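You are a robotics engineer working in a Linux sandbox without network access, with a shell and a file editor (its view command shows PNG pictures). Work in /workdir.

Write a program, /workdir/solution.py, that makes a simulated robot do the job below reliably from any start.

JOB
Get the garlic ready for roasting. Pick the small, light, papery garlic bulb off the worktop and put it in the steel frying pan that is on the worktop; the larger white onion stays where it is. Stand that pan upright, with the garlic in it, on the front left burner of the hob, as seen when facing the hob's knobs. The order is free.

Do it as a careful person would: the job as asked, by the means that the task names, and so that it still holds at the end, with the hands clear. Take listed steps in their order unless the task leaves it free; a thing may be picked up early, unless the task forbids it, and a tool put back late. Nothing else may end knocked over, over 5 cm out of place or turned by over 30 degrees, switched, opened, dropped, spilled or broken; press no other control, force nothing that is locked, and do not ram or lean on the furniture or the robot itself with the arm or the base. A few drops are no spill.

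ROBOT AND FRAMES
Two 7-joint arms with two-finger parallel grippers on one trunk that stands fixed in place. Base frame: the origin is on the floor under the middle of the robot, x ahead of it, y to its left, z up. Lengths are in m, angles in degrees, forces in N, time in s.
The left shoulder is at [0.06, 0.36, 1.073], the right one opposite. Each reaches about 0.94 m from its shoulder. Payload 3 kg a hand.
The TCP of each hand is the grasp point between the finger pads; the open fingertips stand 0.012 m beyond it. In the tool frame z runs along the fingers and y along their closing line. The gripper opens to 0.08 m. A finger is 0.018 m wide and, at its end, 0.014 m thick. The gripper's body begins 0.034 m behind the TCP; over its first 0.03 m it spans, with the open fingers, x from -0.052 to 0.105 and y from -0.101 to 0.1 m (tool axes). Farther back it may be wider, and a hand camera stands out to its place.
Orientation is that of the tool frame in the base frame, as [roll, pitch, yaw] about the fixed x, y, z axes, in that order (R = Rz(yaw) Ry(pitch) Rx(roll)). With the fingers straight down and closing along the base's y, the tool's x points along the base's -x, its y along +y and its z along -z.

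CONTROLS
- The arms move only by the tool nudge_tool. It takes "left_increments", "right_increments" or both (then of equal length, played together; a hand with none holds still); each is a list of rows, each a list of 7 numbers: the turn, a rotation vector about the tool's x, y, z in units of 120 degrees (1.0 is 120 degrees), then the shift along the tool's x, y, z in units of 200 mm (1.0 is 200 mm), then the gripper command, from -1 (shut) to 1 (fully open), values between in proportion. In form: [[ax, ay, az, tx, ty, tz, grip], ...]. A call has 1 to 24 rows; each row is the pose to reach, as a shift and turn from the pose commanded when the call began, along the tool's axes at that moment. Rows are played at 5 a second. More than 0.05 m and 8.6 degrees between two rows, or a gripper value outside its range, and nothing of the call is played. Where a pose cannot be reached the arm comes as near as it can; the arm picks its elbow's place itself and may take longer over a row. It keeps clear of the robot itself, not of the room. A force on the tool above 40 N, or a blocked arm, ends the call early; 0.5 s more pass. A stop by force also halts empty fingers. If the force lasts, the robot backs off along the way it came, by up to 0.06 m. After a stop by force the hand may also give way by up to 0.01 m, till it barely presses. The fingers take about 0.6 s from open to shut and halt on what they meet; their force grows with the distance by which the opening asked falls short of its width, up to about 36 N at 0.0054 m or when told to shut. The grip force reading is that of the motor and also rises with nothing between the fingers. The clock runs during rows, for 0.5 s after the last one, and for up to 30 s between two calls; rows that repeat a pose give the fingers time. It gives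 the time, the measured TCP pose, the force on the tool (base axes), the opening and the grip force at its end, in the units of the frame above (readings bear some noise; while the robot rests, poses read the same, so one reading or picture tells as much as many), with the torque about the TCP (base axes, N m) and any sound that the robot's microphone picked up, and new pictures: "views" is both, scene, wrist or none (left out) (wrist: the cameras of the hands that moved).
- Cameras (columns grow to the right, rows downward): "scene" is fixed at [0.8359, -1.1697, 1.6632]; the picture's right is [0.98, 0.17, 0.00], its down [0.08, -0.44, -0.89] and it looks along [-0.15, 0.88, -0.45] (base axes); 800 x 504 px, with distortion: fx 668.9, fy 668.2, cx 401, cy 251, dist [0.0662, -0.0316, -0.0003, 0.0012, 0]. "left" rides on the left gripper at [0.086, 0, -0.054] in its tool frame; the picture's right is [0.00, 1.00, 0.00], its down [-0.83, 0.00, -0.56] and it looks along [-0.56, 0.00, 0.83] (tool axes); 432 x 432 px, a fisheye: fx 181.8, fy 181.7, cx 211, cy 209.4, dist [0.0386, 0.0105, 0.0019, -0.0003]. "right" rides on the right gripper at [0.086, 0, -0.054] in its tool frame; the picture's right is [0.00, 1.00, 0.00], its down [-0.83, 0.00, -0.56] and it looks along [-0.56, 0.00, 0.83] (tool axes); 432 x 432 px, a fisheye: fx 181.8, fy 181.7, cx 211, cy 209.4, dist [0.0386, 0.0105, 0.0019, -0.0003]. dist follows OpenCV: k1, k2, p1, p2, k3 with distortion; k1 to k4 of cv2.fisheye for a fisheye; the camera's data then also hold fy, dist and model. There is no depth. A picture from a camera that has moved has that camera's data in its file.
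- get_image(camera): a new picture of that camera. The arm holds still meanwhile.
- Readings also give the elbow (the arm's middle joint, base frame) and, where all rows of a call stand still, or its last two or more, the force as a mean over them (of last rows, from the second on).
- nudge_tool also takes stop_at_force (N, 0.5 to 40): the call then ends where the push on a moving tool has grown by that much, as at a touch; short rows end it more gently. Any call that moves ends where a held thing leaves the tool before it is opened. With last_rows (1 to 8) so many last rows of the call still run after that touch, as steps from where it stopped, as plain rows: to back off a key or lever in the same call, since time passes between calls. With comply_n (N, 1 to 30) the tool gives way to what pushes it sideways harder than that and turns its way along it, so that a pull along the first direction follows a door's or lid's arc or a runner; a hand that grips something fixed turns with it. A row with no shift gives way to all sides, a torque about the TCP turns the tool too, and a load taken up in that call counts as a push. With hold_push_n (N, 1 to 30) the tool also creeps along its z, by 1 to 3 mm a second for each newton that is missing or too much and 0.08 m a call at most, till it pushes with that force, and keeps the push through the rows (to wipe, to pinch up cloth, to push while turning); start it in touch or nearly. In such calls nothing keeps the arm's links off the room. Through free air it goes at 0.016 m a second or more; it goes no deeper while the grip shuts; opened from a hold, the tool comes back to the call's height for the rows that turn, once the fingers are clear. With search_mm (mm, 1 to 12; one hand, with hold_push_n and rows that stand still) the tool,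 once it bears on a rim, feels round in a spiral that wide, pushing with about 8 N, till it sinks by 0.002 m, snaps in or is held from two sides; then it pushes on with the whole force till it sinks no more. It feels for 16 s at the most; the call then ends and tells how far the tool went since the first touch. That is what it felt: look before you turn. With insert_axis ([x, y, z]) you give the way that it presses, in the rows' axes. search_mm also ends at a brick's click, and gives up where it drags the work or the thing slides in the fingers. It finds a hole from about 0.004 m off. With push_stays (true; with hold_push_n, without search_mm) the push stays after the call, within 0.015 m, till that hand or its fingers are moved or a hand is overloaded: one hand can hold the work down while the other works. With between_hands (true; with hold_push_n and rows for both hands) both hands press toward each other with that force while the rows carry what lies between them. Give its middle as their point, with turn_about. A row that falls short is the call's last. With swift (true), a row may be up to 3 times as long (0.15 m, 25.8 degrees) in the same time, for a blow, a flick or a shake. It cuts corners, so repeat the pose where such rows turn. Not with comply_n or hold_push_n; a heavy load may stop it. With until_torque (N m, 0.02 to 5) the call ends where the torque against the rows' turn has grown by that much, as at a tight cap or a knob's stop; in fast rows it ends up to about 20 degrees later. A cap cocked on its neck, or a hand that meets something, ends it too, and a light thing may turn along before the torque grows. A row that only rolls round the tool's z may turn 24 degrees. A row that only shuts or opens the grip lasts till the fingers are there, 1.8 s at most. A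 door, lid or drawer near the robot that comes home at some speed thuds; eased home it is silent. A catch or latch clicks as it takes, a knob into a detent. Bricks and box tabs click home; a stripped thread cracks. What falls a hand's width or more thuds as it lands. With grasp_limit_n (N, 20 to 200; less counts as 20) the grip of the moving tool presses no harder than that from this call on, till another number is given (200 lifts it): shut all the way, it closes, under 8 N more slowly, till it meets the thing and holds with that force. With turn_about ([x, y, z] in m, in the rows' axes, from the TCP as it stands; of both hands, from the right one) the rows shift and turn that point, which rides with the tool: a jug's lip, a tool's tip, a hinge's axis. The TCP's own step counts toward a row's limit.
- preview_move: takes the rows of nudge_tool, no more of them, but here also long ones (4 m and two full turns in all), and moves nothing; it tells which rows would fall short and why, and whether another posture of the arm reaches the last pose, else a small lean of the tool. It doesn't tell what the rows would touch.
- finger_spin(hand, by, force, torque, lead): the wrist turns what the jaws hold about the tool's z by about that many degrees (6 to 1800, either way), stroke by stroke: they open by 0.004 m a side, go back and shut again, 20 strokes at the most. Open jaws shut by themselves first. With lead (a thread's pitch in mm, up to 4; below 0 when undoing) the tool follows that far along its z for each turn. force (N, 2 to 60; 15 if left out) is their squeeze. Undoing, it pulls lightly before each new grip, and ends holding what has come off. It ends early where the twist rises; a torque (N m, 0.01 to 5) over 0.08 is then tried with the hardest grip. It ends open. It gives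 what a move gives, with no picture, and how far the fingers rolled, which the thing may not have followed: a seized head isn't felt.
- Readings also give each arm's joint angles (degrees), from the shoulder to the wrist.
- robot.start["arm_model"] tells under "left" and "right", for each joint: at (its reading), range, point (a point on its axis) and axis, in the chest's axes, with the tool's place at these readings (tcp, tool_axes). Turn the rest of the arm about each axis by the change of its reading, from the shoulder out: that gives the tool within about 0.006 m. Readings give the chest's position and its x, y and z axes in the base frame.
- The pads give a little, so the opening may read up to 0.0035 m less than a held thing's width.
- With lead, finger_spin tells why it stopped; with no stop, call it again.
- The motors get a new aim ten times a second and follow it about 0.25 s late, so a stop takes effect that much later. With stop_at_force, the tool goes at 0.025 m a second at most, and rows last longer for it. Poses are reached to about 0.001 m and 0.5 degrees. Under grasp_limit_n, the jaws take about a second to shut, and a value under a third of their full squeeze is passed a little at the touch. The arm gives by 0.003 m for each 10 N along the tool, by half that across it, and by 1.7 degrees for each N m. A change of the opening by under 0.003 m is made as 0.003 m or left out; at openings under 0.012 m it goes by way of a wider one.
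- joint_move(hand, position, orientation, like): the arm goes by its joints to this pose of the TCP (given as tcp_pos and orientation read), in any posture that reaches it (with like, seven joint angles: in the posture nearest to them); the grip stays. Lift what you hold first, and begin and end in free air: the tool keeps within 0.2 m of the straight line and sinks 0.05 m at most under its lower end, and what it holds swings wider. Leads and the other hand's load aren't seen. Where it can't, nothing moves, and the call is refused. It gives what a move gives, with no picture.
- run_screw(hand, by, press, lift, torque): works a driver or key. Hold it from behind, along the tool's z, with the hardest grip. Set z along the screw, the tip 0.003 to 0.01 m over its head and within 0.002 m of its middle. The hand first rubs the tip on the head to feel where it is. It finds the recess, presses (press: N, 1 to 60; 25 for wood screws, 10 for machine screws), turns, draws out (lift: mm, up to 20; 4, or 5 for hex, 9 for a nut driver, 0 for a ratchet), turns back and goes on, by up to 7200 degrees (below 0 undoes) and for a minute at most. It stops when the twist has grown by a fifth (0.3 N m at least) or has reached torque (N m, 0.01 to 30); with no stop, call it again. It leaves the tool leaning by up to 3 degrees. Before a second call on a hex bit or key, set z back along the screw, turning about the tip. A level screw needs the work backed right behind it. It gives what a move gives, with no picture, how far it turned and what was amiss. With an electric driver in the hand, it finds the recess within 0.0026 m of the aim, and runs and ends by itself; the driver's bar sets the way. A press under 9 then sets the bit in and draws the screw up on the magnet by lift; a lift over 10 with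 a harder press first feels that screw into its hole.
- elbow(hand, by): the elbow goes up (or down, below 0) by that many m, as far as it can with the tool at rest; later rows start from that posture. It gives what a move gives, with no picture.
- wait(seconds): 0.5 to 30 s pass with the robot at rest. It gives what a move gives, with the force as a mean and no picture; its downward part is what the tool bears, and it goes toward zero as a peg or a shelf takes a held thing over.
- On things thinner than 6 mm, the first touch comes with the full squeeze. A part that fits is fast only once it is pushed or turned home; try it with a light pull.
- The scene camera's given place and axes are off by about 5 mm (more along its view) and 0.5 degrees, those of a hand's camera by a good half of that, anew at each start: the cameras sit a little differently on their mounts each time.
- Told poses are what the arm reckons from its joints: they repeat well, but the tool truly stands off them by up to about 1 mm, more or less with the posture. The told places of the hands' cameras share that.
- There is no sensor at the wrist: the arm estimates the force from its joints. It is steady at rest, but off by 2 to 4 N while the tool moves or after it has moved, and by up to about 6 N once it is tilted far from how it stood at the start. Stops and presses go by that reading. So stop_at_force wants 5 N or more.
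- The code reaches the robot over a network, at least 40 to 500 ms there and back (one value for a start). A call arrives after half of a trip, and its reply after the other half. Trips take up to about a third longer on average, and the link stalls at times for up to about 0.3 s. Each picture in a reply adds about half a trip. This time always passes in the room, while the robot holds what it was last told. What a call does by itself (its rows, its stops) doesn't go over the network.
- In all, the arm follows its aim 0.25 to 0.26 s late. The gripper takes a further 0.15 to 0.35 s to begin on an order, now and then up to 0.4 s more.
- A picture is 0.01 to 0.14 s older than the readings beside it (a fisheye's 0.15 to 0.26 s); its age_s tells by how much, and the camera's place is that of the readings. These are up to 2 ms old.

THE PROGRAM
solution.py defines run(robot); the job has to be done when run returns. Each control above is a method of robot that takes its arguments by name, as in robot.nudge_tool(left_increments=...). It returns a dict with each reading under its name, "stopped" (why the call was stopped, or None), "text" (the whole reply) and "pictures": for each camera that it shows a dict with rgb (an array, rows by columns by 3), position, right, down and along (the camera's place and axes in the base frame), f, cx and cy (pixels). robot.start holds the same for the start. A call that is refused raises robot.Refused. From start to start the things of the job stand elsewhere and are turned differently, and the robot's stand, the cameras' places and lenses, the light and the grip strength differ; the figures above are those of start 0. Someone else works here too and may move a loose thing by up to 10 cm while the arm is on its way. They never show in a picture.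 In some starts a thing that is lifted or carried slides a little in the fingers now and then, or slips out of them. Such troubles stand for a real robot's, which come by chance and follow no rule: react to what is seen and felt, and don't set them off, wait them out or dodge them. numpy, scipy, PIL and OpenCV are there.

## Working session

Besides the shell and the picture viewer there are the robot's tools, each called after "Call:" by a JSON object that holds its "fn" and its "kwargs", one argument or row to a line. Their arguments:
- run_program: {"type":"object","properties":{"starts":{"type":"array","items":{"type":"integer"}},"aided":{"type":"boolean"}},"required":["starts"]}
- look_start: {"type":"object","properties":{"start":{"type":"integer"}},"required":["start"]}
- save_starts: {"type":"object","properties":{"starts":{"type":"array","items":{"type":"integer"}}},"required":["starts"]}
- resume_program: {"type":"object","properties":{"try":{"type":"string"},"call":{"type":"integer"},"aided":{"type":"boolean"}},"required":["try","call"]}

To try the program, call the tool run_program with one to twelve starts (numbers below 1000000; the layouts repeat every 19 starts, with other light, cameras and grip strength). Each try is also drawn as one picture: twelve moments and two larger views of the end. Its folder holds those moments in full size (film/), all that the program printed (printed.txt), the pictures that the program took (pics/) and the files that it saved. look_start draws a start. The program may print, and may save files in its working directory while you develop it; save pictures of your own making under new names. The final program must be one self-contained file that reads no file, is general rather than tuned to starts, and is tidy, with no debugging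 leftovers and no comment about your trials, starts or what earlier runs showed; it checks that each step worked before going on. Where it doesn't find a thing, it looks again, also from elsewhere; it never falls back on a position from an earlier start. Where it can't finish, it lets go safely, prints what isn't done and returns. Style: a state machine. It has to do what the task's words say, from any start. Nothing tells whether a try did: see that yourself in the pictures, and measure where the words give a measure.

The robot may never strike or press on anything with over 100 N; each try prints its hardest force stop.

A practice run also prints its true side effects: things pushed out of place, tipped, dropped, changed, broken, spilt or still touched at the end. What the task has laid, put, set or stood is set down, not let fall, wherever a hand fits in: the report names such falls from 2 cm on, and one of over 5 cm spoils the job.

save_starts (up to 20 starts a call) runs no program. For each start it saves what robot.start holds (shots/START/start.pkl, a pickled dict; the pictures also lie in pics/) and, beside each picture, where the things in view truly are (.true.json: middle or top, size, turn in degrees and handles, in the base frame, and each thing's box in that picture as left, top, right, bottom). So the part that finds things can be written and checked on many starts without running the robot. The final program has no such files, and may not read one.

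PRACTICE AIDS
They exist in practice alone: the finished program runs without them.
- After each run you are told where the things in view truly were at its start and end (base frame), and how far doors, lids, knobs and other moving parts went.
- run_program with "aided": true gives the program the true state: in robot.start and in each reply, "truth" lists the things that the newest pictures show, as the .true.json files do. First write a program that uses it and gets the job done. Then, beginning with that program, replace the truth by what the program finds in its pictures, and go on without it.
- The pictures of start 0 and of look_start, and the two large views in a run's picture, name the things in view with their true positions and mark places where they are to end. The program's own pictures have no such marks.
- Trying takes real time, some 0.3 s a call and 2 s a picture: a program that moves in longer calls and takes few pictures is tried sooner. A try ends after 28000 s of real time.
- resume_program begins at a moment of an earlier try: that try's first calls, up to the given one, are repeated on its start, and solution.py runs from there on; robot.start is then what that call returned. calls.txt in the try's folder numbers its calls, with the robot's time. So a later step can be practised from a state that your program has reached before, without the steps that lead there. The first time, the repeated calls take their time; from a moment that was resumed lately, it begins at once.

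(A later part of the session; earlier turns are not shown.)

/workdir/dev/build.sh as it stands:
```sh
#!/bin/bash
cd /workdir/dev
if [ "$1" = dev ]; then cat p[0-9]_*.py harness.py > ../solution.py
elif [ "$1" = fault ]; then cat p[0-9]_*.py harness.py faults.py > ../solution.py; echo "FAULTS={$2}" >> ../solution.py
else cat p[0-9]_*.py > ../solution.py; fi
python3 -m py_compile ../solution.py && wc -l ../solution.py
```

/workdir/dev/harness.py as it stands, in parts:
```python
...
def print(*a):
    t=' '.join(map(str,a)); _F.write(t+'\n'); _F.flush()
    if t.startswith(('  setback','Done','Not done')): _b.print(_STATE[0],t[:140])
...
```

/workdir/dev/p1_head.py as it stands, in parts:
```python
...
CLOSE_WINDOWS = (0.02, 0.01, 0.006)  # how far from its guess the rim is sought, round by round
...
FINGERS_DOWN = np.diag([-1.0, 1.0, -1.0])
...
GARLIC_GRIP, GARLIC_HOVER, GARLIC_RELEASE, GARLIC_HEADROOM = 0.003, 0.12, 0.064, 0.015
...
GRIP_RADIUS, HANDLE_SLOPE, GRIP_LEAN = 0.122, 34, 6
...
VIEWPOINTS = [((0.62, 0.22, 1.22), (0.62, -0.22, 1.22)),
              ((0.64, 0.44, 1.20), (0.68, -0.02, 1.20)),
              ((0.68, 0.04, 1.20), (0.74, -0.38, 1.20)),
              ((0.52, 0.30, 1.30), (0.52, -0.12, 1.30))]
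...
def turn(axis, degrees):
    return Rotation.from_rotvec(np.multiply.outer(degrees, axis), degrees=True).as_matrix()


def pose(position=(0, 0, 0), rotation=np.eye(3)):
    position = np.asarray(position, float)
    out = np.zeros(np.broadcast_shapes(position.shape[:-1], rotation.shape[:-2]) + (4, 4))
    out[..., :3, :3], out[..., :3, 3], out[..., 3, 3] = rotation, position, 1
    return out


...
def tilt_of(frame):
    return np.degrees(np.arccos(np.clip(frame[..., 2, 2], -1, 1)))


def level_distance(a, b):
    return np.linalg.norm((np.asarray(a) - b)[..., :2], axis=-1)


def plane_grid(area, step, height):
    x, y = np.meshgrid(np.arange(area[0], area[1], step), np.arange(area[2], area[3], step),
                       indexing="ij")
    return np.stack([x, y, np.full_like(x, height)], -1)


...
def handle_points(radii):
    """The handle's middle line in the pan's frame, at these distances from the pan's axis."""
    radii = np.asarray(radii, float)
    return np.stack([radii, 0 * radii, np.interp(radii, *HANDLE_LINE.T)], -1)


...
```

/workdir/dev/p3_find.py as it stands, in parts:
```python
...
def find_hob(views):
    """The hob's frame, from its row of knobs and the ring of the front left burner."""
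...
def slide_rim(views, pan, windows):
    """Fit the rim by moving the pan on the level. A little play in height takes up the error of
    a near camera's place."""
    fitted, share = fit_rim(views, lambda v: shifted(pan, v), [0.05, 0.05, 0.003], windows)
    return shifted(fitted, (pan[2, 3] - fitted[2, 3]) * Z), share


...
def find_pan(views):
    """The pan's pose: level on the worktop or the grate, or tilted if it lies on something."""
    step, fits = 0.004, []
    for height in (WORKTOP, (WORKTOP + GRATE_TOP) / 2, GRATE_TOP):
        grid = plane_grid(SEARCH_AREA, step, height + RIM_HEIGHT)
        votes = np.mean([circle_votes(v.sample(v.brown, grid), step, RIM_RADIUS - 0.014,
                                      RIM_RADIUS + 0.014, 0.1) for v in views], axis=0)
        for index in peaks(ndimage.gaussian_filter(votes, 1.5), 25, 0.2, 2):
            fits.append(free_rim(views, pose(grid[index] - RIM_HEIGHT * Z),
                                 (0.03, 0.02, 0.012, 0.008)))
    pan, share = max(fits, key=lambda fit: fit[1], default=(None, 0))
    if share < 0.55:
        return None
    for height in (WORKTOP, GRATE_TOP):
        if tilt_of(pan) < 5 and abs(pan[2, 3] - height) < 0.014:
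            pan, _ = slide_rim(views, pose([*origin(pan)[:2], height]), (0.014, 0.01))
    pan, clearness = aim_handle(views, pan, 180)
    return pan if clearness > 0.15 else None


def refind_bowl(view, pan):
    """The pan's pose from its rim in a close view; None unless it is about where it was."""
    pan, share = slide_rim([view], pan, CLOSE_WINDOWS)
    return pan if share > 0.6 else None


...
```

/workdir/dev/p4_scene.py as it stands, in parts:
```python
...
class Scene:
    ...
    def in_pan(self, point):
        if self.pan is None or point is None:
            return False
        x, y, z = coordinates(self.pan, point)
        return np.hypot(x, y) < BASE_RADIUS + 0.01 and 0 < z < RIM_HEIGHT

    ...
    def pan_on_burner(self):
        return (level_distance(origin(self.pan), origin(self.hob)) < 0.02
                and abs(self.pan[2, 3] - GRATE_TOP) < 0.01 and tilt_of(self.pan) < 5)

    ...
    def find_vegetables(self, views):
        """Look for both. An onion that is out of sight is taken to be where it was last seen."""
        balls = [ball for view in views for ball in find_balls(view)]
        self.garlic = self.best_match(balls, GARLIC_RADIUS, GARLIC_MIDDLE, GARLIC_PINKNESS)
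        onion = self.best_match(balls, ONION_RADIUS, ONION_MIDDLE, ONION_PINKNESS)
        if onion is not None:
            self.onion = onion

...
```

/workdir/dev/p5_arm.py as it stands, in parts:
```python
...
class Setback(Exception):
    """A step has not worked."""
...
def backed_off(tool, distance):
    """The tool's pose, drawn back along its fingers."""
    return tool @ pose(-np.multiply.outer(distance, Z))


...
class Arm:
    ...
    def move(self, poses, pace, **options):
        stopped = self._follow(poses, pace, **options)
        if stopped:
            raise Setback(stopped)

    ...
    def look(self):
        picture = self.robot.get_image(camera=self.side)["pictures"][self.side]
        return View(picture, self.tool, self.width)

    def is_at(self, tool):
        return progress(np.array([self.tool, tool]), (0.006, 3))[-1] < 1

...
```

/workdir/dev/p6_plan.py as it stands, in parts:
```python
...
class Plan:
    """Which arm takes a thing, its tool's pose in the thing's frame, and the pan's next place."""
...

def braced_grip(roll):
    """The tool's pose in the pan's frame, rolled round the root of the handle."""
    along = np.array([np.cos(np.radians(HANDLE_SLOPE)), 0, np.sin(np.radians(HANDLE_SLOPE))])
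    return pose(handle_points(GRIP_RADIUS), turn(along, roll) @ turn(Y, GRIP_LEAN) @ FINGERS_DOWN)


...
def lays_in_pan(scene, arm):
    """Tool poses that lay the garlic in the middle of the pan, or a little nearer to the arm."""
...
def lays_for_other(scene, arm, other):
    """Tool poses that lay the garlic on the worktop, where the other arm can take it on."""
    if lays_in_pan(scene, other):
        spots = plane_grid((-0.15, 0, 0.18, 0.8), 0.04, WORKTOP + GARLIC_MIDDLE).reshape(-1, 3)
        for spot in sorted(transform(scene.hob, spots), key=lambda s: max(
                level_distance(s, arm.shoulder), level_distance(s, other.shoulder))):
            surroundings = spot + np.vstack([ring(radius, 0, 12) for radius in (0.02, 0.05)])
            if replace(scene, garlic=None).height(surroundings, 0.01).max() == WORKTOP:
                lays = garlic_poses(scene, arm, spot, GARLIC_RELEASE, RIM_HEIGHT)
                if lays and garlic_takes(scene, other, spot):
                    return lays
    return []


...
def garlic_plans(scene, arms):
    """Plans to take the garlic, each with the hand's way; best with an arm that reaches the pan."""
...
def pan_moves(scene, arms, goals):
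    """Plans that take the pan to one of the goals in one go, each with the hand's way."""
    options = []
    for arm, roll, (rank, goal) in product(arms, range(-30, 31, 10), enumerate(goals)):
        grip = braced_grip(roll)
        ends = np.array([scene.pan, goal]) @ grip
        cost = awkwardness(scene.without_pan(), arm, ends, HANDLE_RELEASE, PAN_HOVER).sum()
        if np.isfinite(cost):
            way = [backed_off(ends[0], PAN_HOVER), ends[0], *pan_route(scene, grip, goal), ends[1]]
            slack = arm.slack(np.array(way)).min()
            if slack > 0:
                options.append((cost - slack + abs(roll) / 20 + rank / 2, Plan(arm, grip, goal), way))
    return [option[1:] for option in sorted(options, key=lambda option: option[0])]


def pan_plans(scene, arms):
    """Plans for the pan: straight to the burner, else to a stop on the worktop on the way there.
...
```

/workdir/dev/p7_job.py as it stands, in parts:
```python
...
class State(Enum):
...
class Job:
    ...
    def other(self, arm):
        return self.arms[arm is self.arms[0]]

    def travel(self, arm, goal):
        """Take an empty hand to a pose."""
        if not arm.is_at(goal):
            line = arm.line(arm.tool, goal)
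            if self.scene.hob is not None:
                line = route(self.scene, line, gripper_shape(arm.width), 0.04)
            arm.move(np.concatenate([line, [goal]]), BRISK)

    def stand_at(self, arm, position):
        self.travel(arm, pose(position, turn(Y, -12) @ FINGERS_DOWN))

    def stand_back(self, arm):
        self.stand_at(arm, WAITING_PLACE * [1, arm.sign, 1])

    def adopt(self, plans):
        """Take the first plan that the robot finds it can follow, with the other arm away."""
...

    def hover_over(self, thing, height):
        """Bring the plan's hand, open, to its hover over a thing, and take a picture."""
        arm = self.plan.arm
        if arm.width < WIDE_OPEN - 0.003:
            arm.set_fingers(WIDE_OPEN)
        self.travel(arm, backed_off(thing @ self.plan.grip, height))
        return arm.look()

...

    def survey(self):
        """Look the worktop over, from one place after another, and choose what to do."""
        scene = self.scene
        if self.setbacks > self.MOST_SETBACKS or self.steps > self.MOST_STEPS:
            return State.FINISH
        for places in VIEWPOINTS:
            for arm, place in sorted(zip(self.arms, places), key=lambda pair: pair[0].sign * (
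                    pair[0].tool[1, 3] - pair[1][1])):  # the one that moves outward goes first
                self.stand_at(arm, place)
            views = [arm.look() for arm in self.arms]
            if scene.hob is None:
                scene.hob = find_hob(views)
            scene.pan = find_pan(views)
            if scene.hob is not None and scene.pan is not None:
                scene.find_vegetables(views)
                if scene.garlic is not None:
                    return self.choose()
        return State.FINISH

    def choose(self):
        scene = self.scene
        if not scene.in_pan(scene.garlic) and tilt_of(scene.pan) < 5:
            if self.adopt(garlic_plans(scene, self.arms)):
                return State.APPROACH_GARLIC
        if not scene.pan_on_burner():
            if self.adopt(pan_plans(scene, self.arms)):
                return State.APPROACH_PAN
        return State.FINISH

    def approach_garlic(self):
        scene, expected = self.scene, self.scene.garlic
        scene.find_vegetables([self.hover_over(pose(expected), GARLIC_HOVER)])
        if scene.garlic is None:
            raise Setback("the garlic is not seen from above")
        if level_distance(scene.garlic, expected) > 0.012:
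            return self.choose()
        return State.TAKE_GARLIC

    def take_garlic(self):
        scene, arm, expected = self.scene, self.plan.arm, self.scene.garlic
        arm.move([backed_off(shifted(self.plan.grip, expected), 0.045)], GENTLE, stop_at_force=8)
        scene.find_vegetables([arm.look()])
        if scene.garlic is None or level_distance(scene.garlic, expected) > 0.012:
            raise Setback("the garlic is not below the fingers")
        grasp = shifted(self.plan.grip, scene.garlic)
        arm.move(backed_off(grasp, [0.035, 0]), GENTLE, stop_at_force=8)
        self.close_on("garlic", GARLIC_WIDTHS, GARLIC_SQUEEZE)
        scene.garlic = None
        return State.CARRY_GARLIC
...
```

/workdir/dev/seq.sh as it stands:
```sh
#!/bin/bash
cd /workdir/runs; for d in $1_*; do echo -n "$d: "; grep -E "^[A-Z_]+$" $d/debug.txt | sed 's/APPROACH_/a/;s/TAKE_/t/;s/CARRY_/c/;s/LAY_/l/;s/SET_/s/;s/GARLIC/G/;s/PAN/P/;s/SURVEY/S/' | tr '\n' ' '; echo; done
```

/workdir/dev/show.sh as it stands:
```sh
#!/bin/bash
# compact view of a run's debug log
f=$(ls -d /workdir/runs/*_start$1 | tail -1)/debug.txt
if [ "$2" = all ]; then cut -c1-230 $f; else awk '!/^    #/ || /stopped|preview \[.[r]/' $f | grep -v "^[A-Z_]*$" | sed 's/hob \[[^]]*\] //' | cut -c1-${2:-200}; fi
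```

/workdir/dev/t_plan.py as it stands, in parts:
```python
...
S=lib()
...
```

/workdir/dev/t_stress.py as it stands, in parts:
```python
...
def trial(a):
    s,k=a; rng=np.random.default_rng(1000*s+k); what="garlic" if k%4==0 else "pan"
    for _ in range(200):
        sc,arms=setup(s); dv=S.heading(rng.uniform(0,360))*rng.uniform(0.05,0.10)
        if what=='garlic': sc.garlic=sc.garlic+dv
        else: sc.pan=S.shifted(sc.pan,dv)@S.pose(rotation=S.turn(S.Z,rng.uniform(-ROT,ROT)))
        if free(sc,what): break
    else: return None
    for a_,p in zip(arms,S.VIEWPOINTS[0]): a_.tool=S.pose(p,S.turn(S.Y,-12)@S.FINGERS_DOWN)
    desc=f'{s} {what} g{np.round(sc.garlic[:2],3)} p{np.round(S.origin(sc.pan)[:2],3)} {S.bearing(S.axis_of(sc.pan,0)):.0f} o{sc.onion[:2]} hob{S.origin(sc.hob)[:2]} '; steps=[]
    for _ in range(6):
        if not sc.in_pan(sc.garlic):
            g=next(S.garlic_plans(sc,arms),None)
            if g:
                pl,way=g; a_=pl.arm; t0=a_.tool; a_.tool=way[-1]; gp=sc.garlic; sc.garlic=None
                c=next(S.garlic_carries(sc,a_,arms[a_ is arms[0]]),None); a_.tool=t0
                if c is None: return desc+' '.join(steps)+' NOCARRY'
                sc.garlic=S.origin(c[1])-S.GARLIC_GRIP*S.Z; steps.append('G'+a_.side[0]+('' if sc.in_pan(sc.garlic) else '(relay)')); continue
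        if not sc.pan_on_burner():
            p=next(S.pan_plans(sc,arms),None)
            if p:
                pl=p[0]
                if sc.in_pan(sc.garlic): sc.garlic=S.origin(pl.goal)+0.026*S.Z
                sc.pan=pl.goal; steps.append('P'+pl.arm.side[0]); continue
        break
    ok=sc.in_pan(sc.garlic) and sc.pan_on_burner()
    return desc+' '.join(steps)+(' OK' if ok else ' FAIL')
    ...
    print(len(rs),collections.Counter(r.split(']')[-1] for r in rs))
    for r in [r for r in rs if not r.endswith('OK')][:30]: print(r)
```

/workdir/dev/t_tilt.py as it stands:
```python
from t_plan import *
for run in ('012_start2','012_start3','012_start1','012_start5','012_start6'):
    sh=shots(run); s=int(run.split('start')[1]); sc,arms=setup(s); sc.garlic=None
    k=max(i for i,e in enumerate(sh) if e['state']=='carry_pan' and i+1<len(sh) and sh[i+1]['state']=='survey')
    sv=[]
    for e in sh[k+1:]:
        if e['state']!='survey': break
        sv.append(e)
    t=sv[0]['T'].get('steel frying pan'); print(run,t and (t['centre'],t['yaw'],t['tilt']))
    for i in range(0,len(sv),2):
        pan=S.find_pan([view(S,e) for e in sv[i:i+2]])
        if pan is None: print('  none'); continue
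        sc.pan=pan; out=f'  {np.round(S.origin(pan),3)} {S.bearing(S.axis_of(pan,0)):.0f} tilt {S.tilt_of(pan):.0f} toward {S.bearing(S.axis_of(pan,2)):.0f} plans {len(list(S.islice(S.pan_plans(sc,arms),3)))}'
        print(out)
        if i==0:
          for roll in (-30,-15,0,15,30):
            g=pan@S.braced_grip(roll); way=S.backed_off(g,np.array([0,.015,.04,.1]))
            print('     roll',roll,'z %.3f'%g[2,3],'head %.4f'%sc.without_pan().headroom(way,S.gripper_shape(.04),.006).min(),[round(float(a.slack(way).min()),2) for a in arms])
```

```bash
cd /workdir/dev; ./show.sh 6 all | grep -v EXTRA | sed 's/ onion.*//; s/hob \[[^]]*\] //' | awk '/take_pan/{c++} c>=1' | head -34 | cut -c1-150
```

```text
   = take_pan pan ([0.703, 0.145, 0.94], -93, 0.0) garlic None
CARRY_PAN
    #33 image right
    #34 r 12 t 63.6 [0.7227, -0.1228, 1.026] [155.3, -2.2, 106.9] F [2.3, 0.1, -5.8] M [-0.74, 0.49, 0.18] w 0.0149 q7 92.8 
      TRUE garlic [0.723, -0.004, 0.998, 6.0, 0]
      TRUE ng pan [0.725, -0.078, 1.028, -92.0, 0]
   = carry_pan pan ([0.704, 0.143, 0.964], -93, 0.4) garlic None
CARRY_PAN
    #35 image right
    #36 r 13 t 67.2 [0.7478, -0.268, 1.0708] [155.5, -2.0, 108.2] F [-1.1, -0.4, -8.9] M [-0.53, 0.04, 0.13] w 0.0149 q7 71.8 
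      TRUE garlic [0.745, -0.149, 1.042, 8.0, 0]
      TRUE ng pan [0.749, -0.223, 1.073, -91.0, 0]
   = carry_pan pan ([0.728, -0.003, 0.971], -92, 0.4) garlic None
CARRY_PAN
    #37 image right
    #38 r 4 t 68.9 [0.7529, -0.3004, 1.0725] [155.3, -2.2, 108.3] F [-0.7, 2.4, -8.5] M [-0.8, 0.1, -0.03] w 0.0149 q7 67.2 
      TRUE garlic [0.75, -0.181, 1.045, 8.0, 0]
      TRUE ng pan [0.754, -0.256, 1.075, -91.0, 0]
    #39 r 4 t 71.4 [0.7528, -0.3002, 1.0726] [155.3, -2.0, 108.5] F [0.6, -0.4, -1.5] M [0.05, 0.12, 0.17] w 0.0703 q7 67.2 
      TRUE garlic [0.724, -0.156, 1.007, 28.0, 80]
      TRUE ng pan [0.75, -0.248, 1.05, -88.0, 9]
    #40 r 4 t 73.8 [0.7527, -0.3, 1.0714] [155.7, -1.8, 108.7] F [-1.2, 0.8, -1.7] M [-0.18, 0.13, 0.3] w 0.0149 q7 67.3 
      TRUE garlic [0.728, -0.153, 1.006, 28.0, 80]
      TRUE ng pan [0.755, -0.245, 1.05, -88.0, 10]
   = carry_pan pan ([0.75, -0.148, 1.016], -91, 0.6) garlic None
  setback: injected: the held thing left the tool
PUT_BACK
    #41 r 14 t 78.0 [0.7268, -0.1428, 1.0358] [155.5, -2.3, 107.0] F [0.6, -0.7, -0.8] M [-0.01, 0.25, 0.36] w 0.0149 q7 89.5 
      TRUE garlic [0.698, 0.034, 0.969, 48.0, 154]
      TRUE ng pan [0.731, -0.088, 1.016, -90.0, 9]
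    #42 r 14 t 81.5 [0.6965, 0.023, 1.0206] [155.4, -2.2, 105.7] F [1.7, -2.7, -0.2] M [0.17, 0.24, 0.2] w 0.0149 q7 112.3 
      TRUE garlic [0.67, 0.204, 0.968, 46.0, 149]
      TRUE ng pan [0.702, 0.079, 1.005, -91.0, 4]
   = put_back pan ([0.75, -0.148, 1.016], -91, 0.6) garlic None
```

```bash
cd /workdir/dev; mkdir -p v1; cp p[0-9]_*.py v1/; python3 - <<'EOF'
import re
def sub(f,a,b):
    s=open(f).read(); assert s.count(a)==1,(f,a,s.count(a)); open(f,'w').write(s.replace(a,b))
# order and survey
s=open('p7_job.py').read()
i=s.index('    def survey(self):'); j=s.index('    def approach_garlic(self):')
s=s[:i]+'''    def survey(self):
        """Look the worktop over, from one place after another, till it is clear what to do."""
        scene = self.scene
        if self.setbacks > self.MOST_SETBACKS or self.steps > self.MOST_STEPS:
            return State.FINISH
        for places in VIEWPOINTS:
            views = self.look_from(places)
            if scene.hob is None:
                scene.hob = find_hob(views)
            scene.pan = find_pan(views)
            if scene.hob is None or scene.pan is None:
                continue
            scene.find_vegetables(views)
            if scene.garlic is None:
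                scene.find_vegetables(self.look_into_pan())
            if scene.garlic is not None or places is VIEWPOINTS[-1]:
                state = self.choose()
                if state is not State.SURVEY:
                    return state
        return State.FINISH

'''+s[j:]
i=s.index('    def hover_over(self')
s=s[:i]+'''    def choose(self):
        """The state for what is left to do. The pan goes first: empty, it has nothing to spill."""
        scene = self.scene
        if scene.pan_on_burner() and scene.in_pan(scene.garlic):
            return State.FINISH
        if not scene.pan_on_burner() and self.adopt(pan_plans(scene, self.arms)):
            return State.APPROACH_PAN
        if scene.garlic is not None and not scene.in_pan(scene.garlic) and is_level(scene.pan):
            if self.adopt(garlic_plans(scene, self.arms)):
                return State.APPROACH_GARLIC
        return State.SURVEY

    def look_from(self, places):
        """Both hands' pictures from these places. The hand that moves outward goes first."""
        moves = zip(self.arms, places)
        for arm, place in sorted(moves, key=lambda m: m[0].sign * (m[0].tool[1, 3] - m[1][1])):
            self.stand_at(arm, place)
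        return [arm.look() for arm in self.arms]

    def look_into_pan(self):
        """A picture from above the pan, whose wall can hide the garlic from the side."""
        for arm in self.arms:
            for _, lay in lays_in_pan(self.scene, arm)[:1]:
                self.stand_back(self.other(arm))
                self.travel(arm, backed_off(lay, GARLIC_HOVER))
                return [arm.look()]
        return []

'''+s[i:]
open('p7_job.py','w').write(s)
sub('p1_head.py','''def level_distance(a, b):''','''def is_level(frame):
    return tilt_of(frame) < 5


def level_distance(a, b):''')
sub('p4_scene.py','and tilt_of(self.pan) < 5)','and is_level(self.pan))')
sub('p3_find.py','if tilt_of(pan) < 5 and abs','if is_level(pan) and abs')
sub('p3_find.py','pan, share = slide_rim([view], pan, CLOSE_WINDOWS)','pan, share = (slide_rim if is_level(pan) else free_rim)([view], pan, CLOSE_WINDOWS)')
sub('p5_arm.py','''        if stopped:
            raise Setback(stopped)''','''        if stopped and not self.is_at(poses[-1]):
            raise Setback(stopped)''')
sub('p6_plan.py','''def braced_grip(roll):
    """The tool's pose in the pan's frame, rolled round the root of the handle."""''','''def braced_grip(roll, rise):
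    """The tool's pose in the pan's frame, rolled round the root of the handle and drawn back."""''')
sub('p6_plan.py','''    return pose(handle_points(GRIP_RADIUS), turn(along, roll) @ turn(Y, GRIP_LEAN) @ FINGERS_DOWN)''','''    rotation = turn(along, roll) @ turn(Y, GRIP_LEAN) @ FINGERS_DOWN
    return backed_off(pose(handle_points(GRIP_RADIUS), rotation), rise)''')
sub('p6_plan.py','''    for arm, roll, (rank, goal) in product(arms, range(-30, 31, 10), enumerate(goals)):
        grip = braced_grip(roll)''','''    rises = [0] if is_level(scene.pan) else [0, 0.003, 0.006]  # a tilted pan's handle may lie low
    for arm, roll, rise, (rank, goal) in product(arms, range(-40, 41, 10), rises, enumerate(goals)):
        grip = braced_grip(roll, rise)''')
sub('p6_plan.py','''                options.append((cost - slack + abs(roll) / 20 + rank / 2, Plan(arm, grip, goal), way))''','''                cost += abs(roll) / 20 + 200 * rise + rank / 2 - slack
                options.append((cost, Plan(arm, grip, goal), way))''')
sub('p6_plan.py','plane_grid((-0.15, 0, 0.18, 0.8), 0.04,','plane_grid((-0.12, 0, 0.18, 0.8), 0.04,')
EOF
python3 - <<'EOF'
s=open('/workdir/dev/t_stress.py').read()
i=s.index("        if not sc.in_pan(sc.garlic):"); j=s.index("        if not sc.pan_on_burner():"); k=s.index("        break\n    ok=")
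s=s[:i]+s[j:k]+s[i:j]+s[k:]
s=s.replace("steps.append('P'+pl.arm.side[0])","steps.append('P'+pl.arm.side[0]+('!' if 180-S.tilt_of(pl.grip)>33 else ''))")
s=s.replace("        if what=='garlic'","        if k==0: break\n        if what=='garlic'")
s=s.replace("    for r in [r for r in rs if not","    for r in rs[::int(sys.argv[1])] if sys.argv[1]=='1' else []: print(r.split()[0],r.split(']')[-1])\n    for r in [r for r in rs if not")
open('/workdir/dev/t_stress.py','w').write(s)
EOF
cd /workdir/dev; time OMP_NUM_THREADS=1 python3 t_stress.py 1 0; sed -i 's/braced_grip(roll)/braced_grip(roll,0)/' t_tilt.py; python3 t_tilt.py | grep -v roll
```

```text
19 Counter({' Pr Gl(relay) Gr OK': 12, ' Pr Gr OK': 5, ' Pl Pr Gl(relay) Gr OK': 2})
0  Pr Gl(relay) Gr OK
1  Pr Gl(relay) Gr OK
2  Pr Gl(relay) Gr OK
3  Pr Gl(relay) Gr OK
4  Pr Gl(relay) Gr OK
5  Pr Gl(relay) Gr OK
6  Pr Gl(relay) Gr OK
7  Pr Gl(relay) Gr OK
8  Pr Gl(relay) Gr OK
9  Pr Gl(relay) Gr OK
10  Pr Gr OK
11  Pr Gl(relay) Gr OK
12  Pr Gr OK
13  Pr Gr OK
14  Pl Pr Gl(relay) Gr OK
15  Pr Gr OK
16  Pr Gl(relay) Gr OK
17  Pl Pr Gl(relay) Gr OK
18  Pr Gr OK
012_start2 ([0.702, -0.109, 0.988], 127.0, 31)
  [ 0.751 -0.19   0.973] 126 tilt 31 toward 106 plans 3
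012_start3 ([0.619, -0.073, 0.986], 146.0, 32)
  [ 0.691 -0.131  0.977] 146 tilt 32 toward 131 plans 3
  [ 0.691 -0.132  0.978] 147 tilt 33 toward 128 plans 3
  [ 0.692 -0.135  0.978] 138 tilt 21 toward 145 plans 3
  [ 0.691 -0.132  0.977] 145 tilt 34 toward 131 plans 0
012_start1 ([0.699, -0.111, 0.988], 128.0, 31)
  [ 0.743 -0.193  0.977] 127 tilt 31 toward 105 plans 3
012_start5 ([0.741, -0.178, 1.037], 170.0, 7)
  [ 0.827 -0.194  0.991] 169 tilt 8 toward 160 plans 3
  [ 0.829 -0.196  0.993] 172 tilt 8 toward 152 plans 3
  [ 0.826 -0.192  0.992] 169 tilt 7 toward 168 plans 3
  [ 0.827 -0.193  0.993] 171 tilt 9 toward 164 plans 3
012_start6 ([0.702, 0.079, 0.996], -91.0, 0)
  [0.699 0.155 0.94 ] -90 tilt 0 toward 0 plans 3
real	0m16.634s
user	0m25.008s
sys	0m5.999s
```

```bash
cd /workdir/dev; ./build.sh dev
```

```text
1241 ../solution.py
```

Call:
{"fn": "run_program", "kwargs": {
  "starts": [0,4,6,9,10,13,14,16,18],
  "aided": true
}}

```text
start 0: the program ran to its end; ended at 164 s after 72 calls; force stops 0; side effects: none; picture: runs/013_start0/film.png
truly, at the start (base frame, m): garlic middle [0.693, 0.426, 0.959], turned 142.0 degrees; steel frying pan middle [0.685, 0.066, 0.996], turned -134.0 degrees; front left burner top [0.775, -0.36, 0.99], turned -180.0 degrees
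truly, at the end (base frame, m): garlic middle [0.773, -0.349, 1.016], turned 87.0 degrees; steel frying pan middle [0.697, -0.353, 1.045], turned 179.0 degrees; front left burner top [0.775, -0.36, 0.99], turned -180.0 degrees; front left burner knob middle [0.63, -0.41, 0.96], turned to 0.0 degrees (shut 0.0, open 160.0); back left burner knob middle [0.63, -0.495, 0.96], turned to 0.0 degrees (shut 0.0, open 160.0); middle burner knob middle [0.63, -0.58, 0.96], turned to 0.0 degrees (shut 0.0, open 160.0); onion middle [0.74, 0.517, 0.97], turned -180.0 degrees; front right burner knob middle [0.63, -0.665, 0.96], turned to 0.0 degrees (shut 0.0, open 160.0)
truly, parts that move: front left burner knob turns from 0 (shut) to 160 (open) degrees: 0 at the start, 0 to 0 on the way, 0 at the end; back left burner knob turns from 0 (shut) to 160 (open) degrees: 0 at the start, 0 to 0 on the way, 0 at the end; middle burner knob turns from 0 (shut) to 160 (open) degrees: 0 at the start, 0 to 0 on the way, 0 at the end; front right burner knob turns from 0 (shut) to 160 (open) degrees: 0 at the start, 0 to 0 on the way, 0 at the end; back right burner knob turns from 0 (shut) to 160 (open) degrees: 0 at the start, 0 to 0 on the way, 0 at the end; blender rotor turns from 0 (shut) to 360 (open) degrees: -0 at the start, -0 to -0 on the way, -0 at the end; oven temperature knob turns from 0 (shut) to 210 (open) degrees: 0 at the start, 0 to 0 on the way, 0 at the end
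finish Done: the pan stands on the front left burner with the garlic in it.

start 4: the program ran to its end; ended at 155 s after 73 calls; force stops 0; side effects: none; picture: runs/013_start4/film.png
truly, at the start (base frame, m): garlic middle [0.82, 0.282, 0.959], turned -61.0 degrees; steel frying pan middle [0.794, 0.039, 0.996], turned 119.0 degrees; front left burner top [0.875, -0.31, 0.99], turned 180.0 degrees
truly, at the end (base frame, m): garlic middle [0.876, -0.314, 1.016], turned 73.0 degrees; steel frying pan middle [0.793, -0.31, 1.045], turned 180.0 degrees; front left burner top [0.875, -0.31, 0.99], turned 180.0 degrees; back left burner knob middle [0.73, -0.445, 0.96], turned to 0.0 degrees (shut 0.0, open 160.0); front left burner knob middle [0.73, -0.36, 0.96], turned to 0.0 degrees (shut 0.0, open 160.0); middle burner knob middle [0.73, -0.53, 0.96], turned to 0.0 degrees (shut 0.0, open 160.0); front right burner knob middle [0.73, -0.615, 0.96], turned to 0.0 degrees (shut 0.0, open 160.0)
truly, parts that move: front left burner knob turns from 0 (shut) to 160 (open) degrees: 0 at the start, 0 to 0 on the way, 0 at the end; back left burner knob turns from 0 (shut) to 160 (open) degrees: 0 at the start, 0 to 0 on the way, 0 at the end; middle burner knob turns from 0 (shut) to 160 (open) degrees: 0 at the start, 0 to 0 on the way, 0 at the end; front right burner knob turns from 0 (shut) to 160 (open) degrees: 0 at the start, 0 to 0 on the way, 0 at the end; oven temperature knob turns from 0 (shut) to 210 (open) degrees: 0 at the start, 0 to 0 on the way, 0 at the end; back right burner knob turns from 0 (shut) to 160 (open) degrees: 0 at the start, 0 to 0 on the way, 0 at the end; oven timer knob turns from 0 (shut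) to 240 (open) degrees: 0 at the start, 0 to 0 on the way, 0 at the end
finish Done: the pan stands on the front left burner with the garlic in it.

start 6: the program ran to its end; ended at 138 s after 70 calls; force stops 0; side effects: none; picture: runs/013_start6/film.png
truly, at the start (base frame, m): garlic middle [0.713, 0.3, 0.959], turned 19.0 degrees; steel frying pan middle [0.7, 0.068, 0.996], turned -94.0 degrees; front left burner top [0.775, -0.31, 0.99], turned -180.0 degrees; front left burner knob middle [0.63, -0.36, 0.96], turned to 0.0 degrees (shut 0.0, open 160.0); onion middle [0.74, 0.537, 0.97], turned -180.0 degrees
truly, at the end (base frame, m): garlic middle [0.773, -0.306, 1.016], turned -35.0 degrees; steel frying pan middle [0.777, -0.384, 1.045], turned -89.0 degrees; front left burner top [0.775, -0.31, 0.99], turned -180.0 degrees; back left burner knob middle [0.63, -0.445, 0.96], turned to 0.0 degrees (shut 0.0, open 160.0); front left burner knob middle [0.63, -0.36, 0.96], turned to 0.0 degrees (shut 0.0, open 160.0); middle burner knob middle [0.63, -0.53, 0.96], turned to 0.0 degrees (shut 0.0, open 160.0); front right burner knob middle [0.63, -0.615, 0.96], turned to 0.0 degrees (shut 0.0, open 160.0); onion middle [0.74, 0.537, 0.97], turned -180.0 degrees; back right burner knob middle [0.63, -0.7, 0.96], turned to 0.0 degrees (shut 0.0, open 160.0)
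truly, parts that move: front left burner knob turns from 0 (shut) to 160 (open) degrees: 0 at the start, 0 to 0 on the way, 0 at the end; back left burner knob turns from 0 (shut) to 160 (open) degrees: 0 at the start, 0 to 0 on the way, 0 at the end; middle burner knob turns from 0 (shut) to 160 (open) degrees: 0 at the start, 0 to 0 on the way, 0 at the end; front right burner knob turns from 0 (shut) to 160 (open) degrees: 0 at the start, 0 to 0 on the way, 0 at the end; back right burner knob turns from 0 (shut) to 160 (open) degrees: 0 at the start, 0 to 0 on the way, 0 at the end; blender rotor turns from 0 (shut) to 360 (open) degrees: -0 at the start, -0 to -0 on the way, -0 at the end
finish Done: the pan stands on the front left burner with the garlic in it.

start 9: the program ran to its end; ended at 172 s after 83 calls; force stops 0; side effects: none; picture: runs/013_start9/film.png
truly, at the start (base frame, m): garlic middle [0.761, 0.265, 0.959], turned 12.0 degrees; steel frying pan middle [0.704, -0.108, 0.996], turned 180.0 degrees; front left burner top [0.825, -0.36, 0.99], turned -180.0 degrees; onion middle [0.79, 0.342, 0.97], turned -180.0 degrees
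truly, at the end (base frame, m): garlic middle [0.819, -0.363, 1.016], turned -70.0 degrees; steel frying pan middle [0.746, -0.362, 1.045], turned -179.0 degrees; front left burner top [0.825, -0.36, 0.99], turned 180.0 degrees; front left burner knob middle [0.68, -0.41, 0.96], turned to 0.0 degrees (shut 0.0, open 160.0); back left burner knob middle [0.68, -0.495, 0.96], turned to 0.0 degrees (shut 0.0, open 160.0); middle burner knob middle [0.68, -0.58, 0.96], turned to 0.0 degrees (shut 0.0, open 160.0); front right burner knob middle [0.68, -0.665, 0.96], turned to 0.0 degrees (shut 0.0, open 160.0); onion middle [0.79, 0.342, 0.97], turned -180.0 degrees
truly, parts that move: front left burner knob turns from 0 (shut) to 160 (open) degrees: 0 at the start, 0 to 0 on the way, 0 at the end; back left burner knob turns from 0 (shut) to 160 (open) degrees: 0 at the start, 0 to 0 on the way, 0 at the end; middle burner knob turns from 0 (shut) to 160 (open) degrees: 0 at the start, 0 to 0 on the way, 0 at the end; front right burner knob turns from 0 (shut) to 160 (open) degrees: 0 at the start, 0 to 0 on the way, 0 at the end; oven temperature knob turns from 0 (shut) to 210 (open) degrees: 0 at the start, 0 to 0 on the way, 0 at the end; oven timer knob turns from 0 (shut) to 240 (open) degrees: 0 at the start, 0 to 0 on the way, 0 at the end; back right burner knob turns from 0 (shut) to 160 (open) degrees: 0 at the start, 0 to 0 on the way, 0 at the end; blender rotor turns from 0 (shut) to 360 (open) degrees: -0 at the start, -0 to -0 on the way, -0 at the end
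approach_pan   setback: the pan is not where it was
finish Done: the pan stands on the front left burner with the garlic in it.

start 10: the program ran to its end; ended at 105 s after 51 calls; force stops 0; side effects: none; picture: runs/013_start10/film.png
truly, at the start (base frame, m): garlic middle [0.69, 0.197, 0.959], turned 86.0 degrees; steel frying pan middle [0.654, 0.004, 0.996], turned 180.0 degrees; front left burner top [0.775, -0.26, 0.99], turned 180.0 degrees; front left burner knob middle [0.63, -0.31, 0.96], turned to 0.0 degrees (shut 0.0, open 160.0); back left burner knob middle [0.63, -0.395, 0.96], turned to 0.0 degrees (shut 0.0, open 160.0); middle burner knob middle [0.63, -0.48, 0.96], turned to 0.0 degrees (shut 0.0, open 160.0); left hob grate middle [0.867, -0.263, 0.97], turned -90.0 degrees; front right burner knob middle [0.63, -0.565, 0.96], turned to 0.0 degrees (shut 0.0, open 160.0)
truly, at the end (base frame, m): garlic middle [0.766, -0.257, 1.016], turned 45.0 degrees; steel frying pan middle [0.703, -0.258, 1.045], turned -179.0 degrees; front left burner top [0.775, -0.26, 0.99], turned 180.0 degrees; back left burner knob middle [0.63, -0.395, 0.96], turned to 0.0 degrees (shut 0.0, open 160.0); middle burner knob middle [0.63, -0.48, 0.96], turned to 0.0 degrees (shut 0.0, open 160.0); front left burner knob middle [0.63, -0.31, 0.96], turned to 0.0 degrees (shut 0.0, open 160.0); front right burner knob middle [0.63, -0.565, 0.96], turned to 0.0 degrees (shut 0.0, open 160.0); onion middle [0.74, 0.454, 0.97], turned 180.0 degrees; back right burner knob middle [0.63, -0.65, 0.96], turned to 0.0 degrees (shut 0.0, open 160.0)
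truly, parts that move: front left burner knob turns from 0 (shut) to 160 (open) degrees: 0 at the start, 0 to 0 on the way, 0 at the end; back left burner knob turns from 0 (shut) to 160 (open) degrees: 0 at the start, 0 to 0 on the way, 0 at the end; middle burner knob turns from 0 (shut) to 160 (open) degrees: 0 at the start, 0 to 0 on the way, 0 at the end; front right burner knob turns from 0 (shut) to 160 (open) degrees: 0 at the start, 0 to 0 on the way, 0 at the end; oven temperature knob turns from 0 (shut) to 210 (open) degrees: 0 at the start, 0 to 0 on the way, 0 at the end; back right burner knob turns from 0 (shut) to 160 (open) degrees: 0 at the start, 0 to 0 on the way, 0 at the end; oven timer knob turns from 0 (shut) to 240 (open) degrees: 0 at the start, 0 to 0 on the way, 0 at the end
finish Done: the pan stands on the front left burner with the garlic in it.

start 13: the program ran to its end; ended at 113 s after 51 calls; force stops 0; side effects: none; picture: runs/013_start13/film.png
truly, at the start (base frame, m): garlic middle [0.67, 0.137, 0.959], turned -140.0 degrees; steel frying pan middle [0.687, -0.094, 0.996], turned -21.0 degrees; front left burner top [0.775, -0.36, 0.99], turned 180.0 degrees; front left burner knob middle [0.63, -0.41, 0.96], turned to 0.0 degrees (shut 0.0, open 160.0); back left burner knob middle [0.63, -0.495, 0.96], turned to 0.0 degrees (shut 0.0, open 160.0)
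truly, at the end (base frame, m): garlic middle [0.772, -0.358, 1.016], turned 177.0 degrees; steel frying pan middle [0.777, -0.435, 1.045], turned -90.0 degrees; front left burner top [0.775, -0.36, 0.99], turned 180.0 degrees; front left burner knob middle [0.63, -0.41, 0.96], turned to 0.0 degrees (shut 0.0, open 160.0); back left burner knob middle [0.63, -0.495, 0.96], turned to 0.0 degrees (shut 0.0, open 160.0); middle burner knob middle [0.63, -0.58, 0.96], turned to 0.0 degrees (shut 0.0, open 160.0); onion middle [0.74, 0.359, 0.97], turned 180.0 degrees; front right burner knob middle [0.63, -0.665, 0.96], turned to 0.0 degrees (shut 0.0, open 160.0)
truly, parts that move: front left burner knob turns from 0 (shut) to 160 (open) degrees: 0 at the start, 0 to 0 on the way, 0 at the end; back left burner knob turns from 0 (shut) to 160 (open) degrees: 0 at the start, 0 to 0 on the way, 0 at the end; middle burner knob turns from 0 (shut) to 160 (open) degrees: 0 at the start, 0 to 0 on the way, 0 at the end; front right burner knob turns from 0 (shut) to 160 (open) degrees: 0 at the start, 0 to 0 on the way, 0 at the end; back right burner knob turns from 0 (shut) to 160 (open) degrees: 0 at the start, 0 to 0 on the way, 0 at the end
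finish Done: the pan stands on the front left burner with the garlic in it.

start 14: the program ran to its end; ended at 225 s after 98 calls; force stops 0; side effects: none; picture: runs/013_start14/film.png
truly, at the start (base frame, m): garlic middle [0.781, 0.448, 0.959], turned 38.0 degrees; steel frying pan middle [0.738, 0.095, 0.996], turned -107.0 degrees; front left burner top [0.875, -0.31, 0.99], turned -180.0 degrees
truly, at the end (base frame, m): garlic middle [0.861, -0.315, 1.016], turned 159.0 degrees; steel frying pan middle [0.786, -0.312, 1.045], turned -180.0 degrees; front left burner top [0.875, -0.31, 0.99], turned 180.0 degrees; back left burner knob middle [0.73, -0.445, 0.96], turned to 0.0 degrees (shut 0.0, open 160.0); front left burner knob middle [0.73, -0.36, 0.96], turned to 0.0 degrees (shut 0.0, open 160.0); middle burner knob middle [0.73, -0.53, 0.96], turned to 0.0 degrees (shut 0.0, open 160.0); front right burner knob middle [0.73, -0.615, 0.96], turned to 0.0 degrees (shut 0.0, open 160.0)
truly, parts that move: front left burner knob turns from 0 (shut) to 160 (open) degrees: 0 at the start, 0 to 0 on the way, 0 at the end; back left burner knob turns from 0 (shut) to 160 (open) degrees: 0 at the start, 0 to 0 on the way, 0 at the end; middle burner knob turns from 0 (shut) to 160 (open) degrees: 0 at the start, 0 to 0 on the way, 0 at the end; front right burner knob turns from 0 (shut) to 160 (open) degrees: 0 at the start, 0 to 0 on the way, 0 at the end; oven temperature knob turns from 0 (shut) to 210 (open) degrees: 0 at the start, 0 to 0 on the way, 0 at the end; back right burner knob turns from 0 (shut) to 160 (open) degrees: 0 at the start, 0 to 0 on the way, 0 at the end; oven timer knob turns from 0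 (shut) to 240 (open) degrees: 0 at the start, 0 to 0 on the way, 0 at the end
finish Done: the pan stands on the front left burner with the garlic in it.

start 16: the program ran to its end; ended at 170 s after 82 calls; force stops 0; side effects: none; picture: runs/013_start16/film.png
truly, at the start (base frame, m): garlic middle [0.746, 0.425, 0.959], turned -83.0 degrees; steel frying pan middle [0.704, 0.102, 0.996], turned 180.0 degrees; front left burner top [0.825, -0.31, 0.99], turned 180.0 degrees; front left burner knob middle [0.68, -0.36, 0.96], turned to 0.0 degrees (shut 0.0, open 160.0)
truly, at the end (base frame, m): garlic middle [0.82, -0.303, 1.016], turned -176.0 degrees; steel frying pan middle [0.745, -0.305, 1.045], turned -179.0 degrees; front left burner top [0.825, -0.31, 0.99], turned 180.0 degrees; back left burner knob middle [0.68, -0.445, 0.96], turned to 0.0 degrees (shut 0.0, open 160.0); front left burner knob middle [0.68, -0.36, 0.96], turned to 0.0 degrees (shut 0.0, open 160.0); middle burner knob middle [0.68, -0.53, 0.96], turned to 0.0 degrees (shut 0.0, open 160.0); front right burner knob middle [0.68, -0.615, 0.96], turned to 0.0 degrees (shut 0.0, open 160.0)
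truly, parts that move: front left burner knob turns from 0 (shut) to 160 (open) degrees: 0 at the start, 0 to 0 on the way, 0 at the end; back left burner knob turns from 0 (shut) to 160 (open) degrees: 0 at the start, 0 to 0 on the way, 0 at the end; middle burner knob turns from 0 (shut) to 160 (open) degrees: 0 at the start, 0 to 0 on the way, 0 at the end; front right burner knob turns from 0 (shut) to 160 (open) degrees: 0 at the start, 0 to 0 on the way, 0 at the end; oven temperature knob turns from 0 (shut) to 210 (open) degrees: 0 at the start, 0 to 0 on the way, 0 at the end; oven timer knob turns from 0 (shut) to 240 (open) degrees: 0 at the start, 0 to 0 on the way, 0 at the end; back right burner knob turns from 0 (shut) to 160 (open) degrees: 0 at the start, 0 to 0 on the way, 0 at the end; blender rotor turns from 0 (shut) to 360 (open) degrees: -0 at the start, -0 to -0 on the way, -0 at the end
approach_pan   setback: the pan is not where it was
finish Done: the pan stands on the front left burner with the garlic in it.

start 18: the program ran to its end; ended at 147 s after 65 calls; force stops 0; side effects: none; picture: runs/013_start18/film.png
truly, at the start (base frame, m): garlic middle [0.731, 0.216, 0.959], turned 1.0 degrees; steel frying pan middle [0.704, 0.012, 0.996], turned 180.0 degrees; front left burner top [0.825, -0.26, 0.99], turned -180.0 degrees; front left burner knob middle [0.68, -0.31, 0.96], turned to 0.0 degrees (shut 0.0, open 160.0); back left burner knob middle [0.68, -0.395, 0.96], turned to 0.0 degrees (shut 0.0, open 160.0); middle burner knob middle [0.68, -0.48, 0.96], turned to 0.0 degrees (shut 0.0, open 160.0)
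truly, at the end (base frame, m): garlic middle [0.821, -0.258, 1.016], turned -31.0 degrees; steel frying pan middle [0.753, -0.258, 1.045], turned -180.0 degrees; front left burner top [0.825, -0.26, 0.99], turned 180.0 degrees; back left burner knob middle [0.68, -0.395, 0.96], turned to 0.0 degrees (shut 0.0, open 160.0); middle burner knob middle [0.68, -0.48, 0.96], turned to 0.0 degrees (shut 0.0, open 160.0); front left burner knob middle [0.68, -0.31, 0.96], turned to 0.0 degrees (shut 0.0, open 160.0); front right burner knob middle [0.68, -0.565, 0.96], turned to 0.0 degrees (shut 0.0, open 160.0); back right burner knob middle [0.68, -0.65, 0.96], turned to 0.0 degrees (shut 0.0, open 160.0); onion middle [0.79, 0.462, 0.97], turned -180.0 degrees
truly, parts that move: front left burner knob turns from 0 (shut) to 160 (open) degrees: 0 at the start, 0 to 0 on the way, 0 at the end; back left burner knob turns from 0 (shut) to 160 (open) degrees: 0 at the start, 0 to 0 on the way, 0 at the end; middle burner knob turns from 0 (shut) to 160 (open) degrees: 0 at the start, 0 to 0 on the way, 0 at the end; front right burner knob turns from 0 (shut) to 160 (open) degrees: 0 at the start, 0 to 0 on the way, 0 at the end; oven temperature knob turns from 0 (shut) to 210 (open) degrees: 0 at the start, 0 to 0 on the way, 0 at the end; back right burner knob turns from 0 (shut) to 160 (open) degrees: 0 at the start, 0 to 0 on the way, 0 at the end; oven timer knob turns from 0 (shut) to 240 (open) degrees: 0 at the start, 0 to 0 on the way, 0 at the end
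approach_pan   setback: the pan is not where it was
finish Done: the pan stands on the front left burner with the garlic in it.
```

```bash
cd /workdir/dev; ./seq.sh 013; for s in 9 16 18; do echo "=== $s"; ./show.sh $s 150 | grep -v EXTRA | sed 's/ onion.*//' | head -8; done; echo; ./show.sh 10 150 | grep -v EXTRA | sed 's/ onion.*//'
```

```text
013_start0: S aP tP cP cP cP sP S aG tG cG lG S aG tG cG lG S FINISH 
013_start10: S aP tP cP cP sP S aG tG cG lG S FINISH 
013_start13: S aP tP cP cP cP sP S aG tG cG lG S FINISH 
013_start14: S aP tP cP cP cP sP S aP tP cP cP sP S aG tG cG lG S aG tG cG lG S FINISH 
013_start16: S aP PUT_BACK LET_GO S aP tP cP cP sP S aG tG cG lG S aG tG cG lG S FINISH 
013_start18: S aP PUT_BACK LET_GO S aP tP cP cP sP S aG tG cG lG S FINISH 
013_start4: S aP tP cP cP cP sP S aG tG cG lG S aG tG cG lG S FINISH 
013_start6: S aP tP cP cP cP sP S aG tG cG lG S aG tG cG lG S FINISH 
013_start9: S aP PUT_BACK LET_GO S aP tP cP cP cP sP S aG tG cG lG S aG tG cG lG S FINISH 
=== 9
      TRUE garlic [0.761, 0.265, 0.959, 12.0, 0]
      TRUE ng pan [0.704, -0.108, 0.996, 180.0, 0]
   = survey pan ([0.781, -0.107, 0.94], 180, 0.0) garlic [0.758, 0.265, 0.959]
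      TRUE ng pan [0.76, -0.024, 0.996, 175.0, 0]
   = approach_pan pan ([0.781, -0.107, 0.94], 180, 0.0) garlic [0.758, 0.265, 0.959]
  setback: the pan is not where it was
   = put_back pan ([0.781, -0.107, 0.94], 180, 0.0) garlic [0.758, 0.265, 0.959]
   = let_go pan ([0.781, -0.107, 0.94], 180, 0.0) garlic [0.758, 0.265, 0.959]
=== 16
      TRUE garlic [0.746, 0.425, 0.959, -83.0, 0]
      TRUE ng pan [0.704, 0.102, 0.996, 180.0, 0]
   = survey pan ([0.776, 0.1, 0.94], 180, 0.0) garlic [0.743, 0.422, 0.959]
      TRUE ng pan [0.737, 0.005, 0.996, -170.0, 0]
   = approach_pan pan ([0.776, 0.1, 0.94], 180, 0.0) garlic [0.743, 0.422, 0.959]
  setback: the pan is not where it was
   = put_back pan ([0.776, 0.1, 0.94], 180, 0.0) garlic [0.743, 0.422, 0.959]
   = let_go pan ([0.776, 0.1, 0.94], 180, 0.0) garlic [0.743, 0.422, 0.959]
=== 18
      TRUE garlic [0.731, 0.216, 0.959, 1.0, 0]
      TRUE ng pan [0.704, 0.012, 0.996, 180.0, 0]
   = survey pan ([0.781, 0.009, 0.94], 180, 0.0) garlic [0.727, 0.214, 0.959]
      TRUE ng pan [0.786, -0.022, 0.996, -178.0, 0]
   = approach_pan pan ([0.781, 0.009, 0.94], 180, 0.0) garlic [0.727, 0.214, 0.959]
  setback: the pan is not where it was
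   = put_back pan ([0.781, 0.009, 0.94], 180, 0.0) garlic [0.727, 0.214, 0.959]
   = let_go pan ([0.781, 0.009, 0.94], 180, 0.0) garlic [0.727, 0.214, 0.959]

      TRUE garlic [0.69, 0.197, 0.959, 86.0, 0]
      TRUE ng pan [0.654, 0.004, 0.996, 180.0, 0]
   = survey pan ([0.73, 0.002, 0.94], -180, 0.0) garlic [0.693, 0.196, 0.959]
   = approach_pan pan ([0.727, 0.004, 0.94], -180, 0.0) garlic [0.693, 0.196, 0.959]
      TRUE ng pan [0.654, 0.004, 1.021, -180.0, 0]
   = take_pan pan ([0.727, 0.004, 0.94], -180, 0.0) garlic [0.693, 0.196, 0.959]
      TRUE ng pan [0.675, -0.113, 1.073, -180.0, 0]
   = carry_pan pan ([0.727, 0.004, 0.964], 180, 0.0) garlic [0.693, 0.196, 0.959]
      TRUE ng pan [0.701, -0.256, 1.071, -179.0, 1]
   = carry_pan pan ([0.748, -0.113, 1.017], 180, 0.5) garlic [0.693, 0.196, 0.959]
      TRUE ng pan [0.701, -0.258, 1.058, -179.0, 1]
    #21 r 19 t 39.1 [0.6527, -0.258, 1.0427] [179.2, -6.8, 0.9] F [-0.3, -2.2, -5.4] M [0.49, 0.28, 0.27] w 0.015 q7 -167.9 stopped in row 15 (right h
      TRUE ng pan [0.701, -0.257, 1.045, -179.0, 1]
      TRUE ng pan [0.703, -0.258, 1.045, -179.0, 0]
   = set_pan pan ([0.774, -0.256, 1.015], -179, 0.1) garlic [0.693, 0.196, 0.959]
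   = survey pan ([0.778, -0.256, 0.99], -180, 0.0) garlic [0.693, 0.196, 0.959]
   = approach_garlic pan ([0.778, -0.256, 0.99], -180, 0.0) garlic [0.693, 0.199, 0.959]
   = take_garlic pan ([0.778, -0.256, 0.99], -180, 0.0) garlic None
      TRUE garlic [0.731, -0.028, 1.018, 64.0, 11]
      TRUE garlic [0.773, -0.257, 1.06, 48.0, 23]
   = carry_garlic pan ([0.781, -0.255, 0.99], -180, 0.0) garlic None
      TRUE garlic [0.774, -0.256, 1.03, 48.0, 23]
      TRUE garlic [0.774, -0.256, 1.017, 48.0, 23]
      TRUE garlic [0.766, -0.257, 1.016, 45.0, 0]
   = lay_garlic pan ([0.781, -0.255, 0.99], -180, 0.0) garlic None
   = survey pan ([0.778, -0.255, 0.99], -180, 0.0) garlic [0.768, -0.257, 1.016]
Done: the pan stands on the front left burner with the garlic in it.
   = finish pan ([0.778, -0.255, 0.99], -180, 0.0) garlic [0.768, -0.257, 1.016]
```

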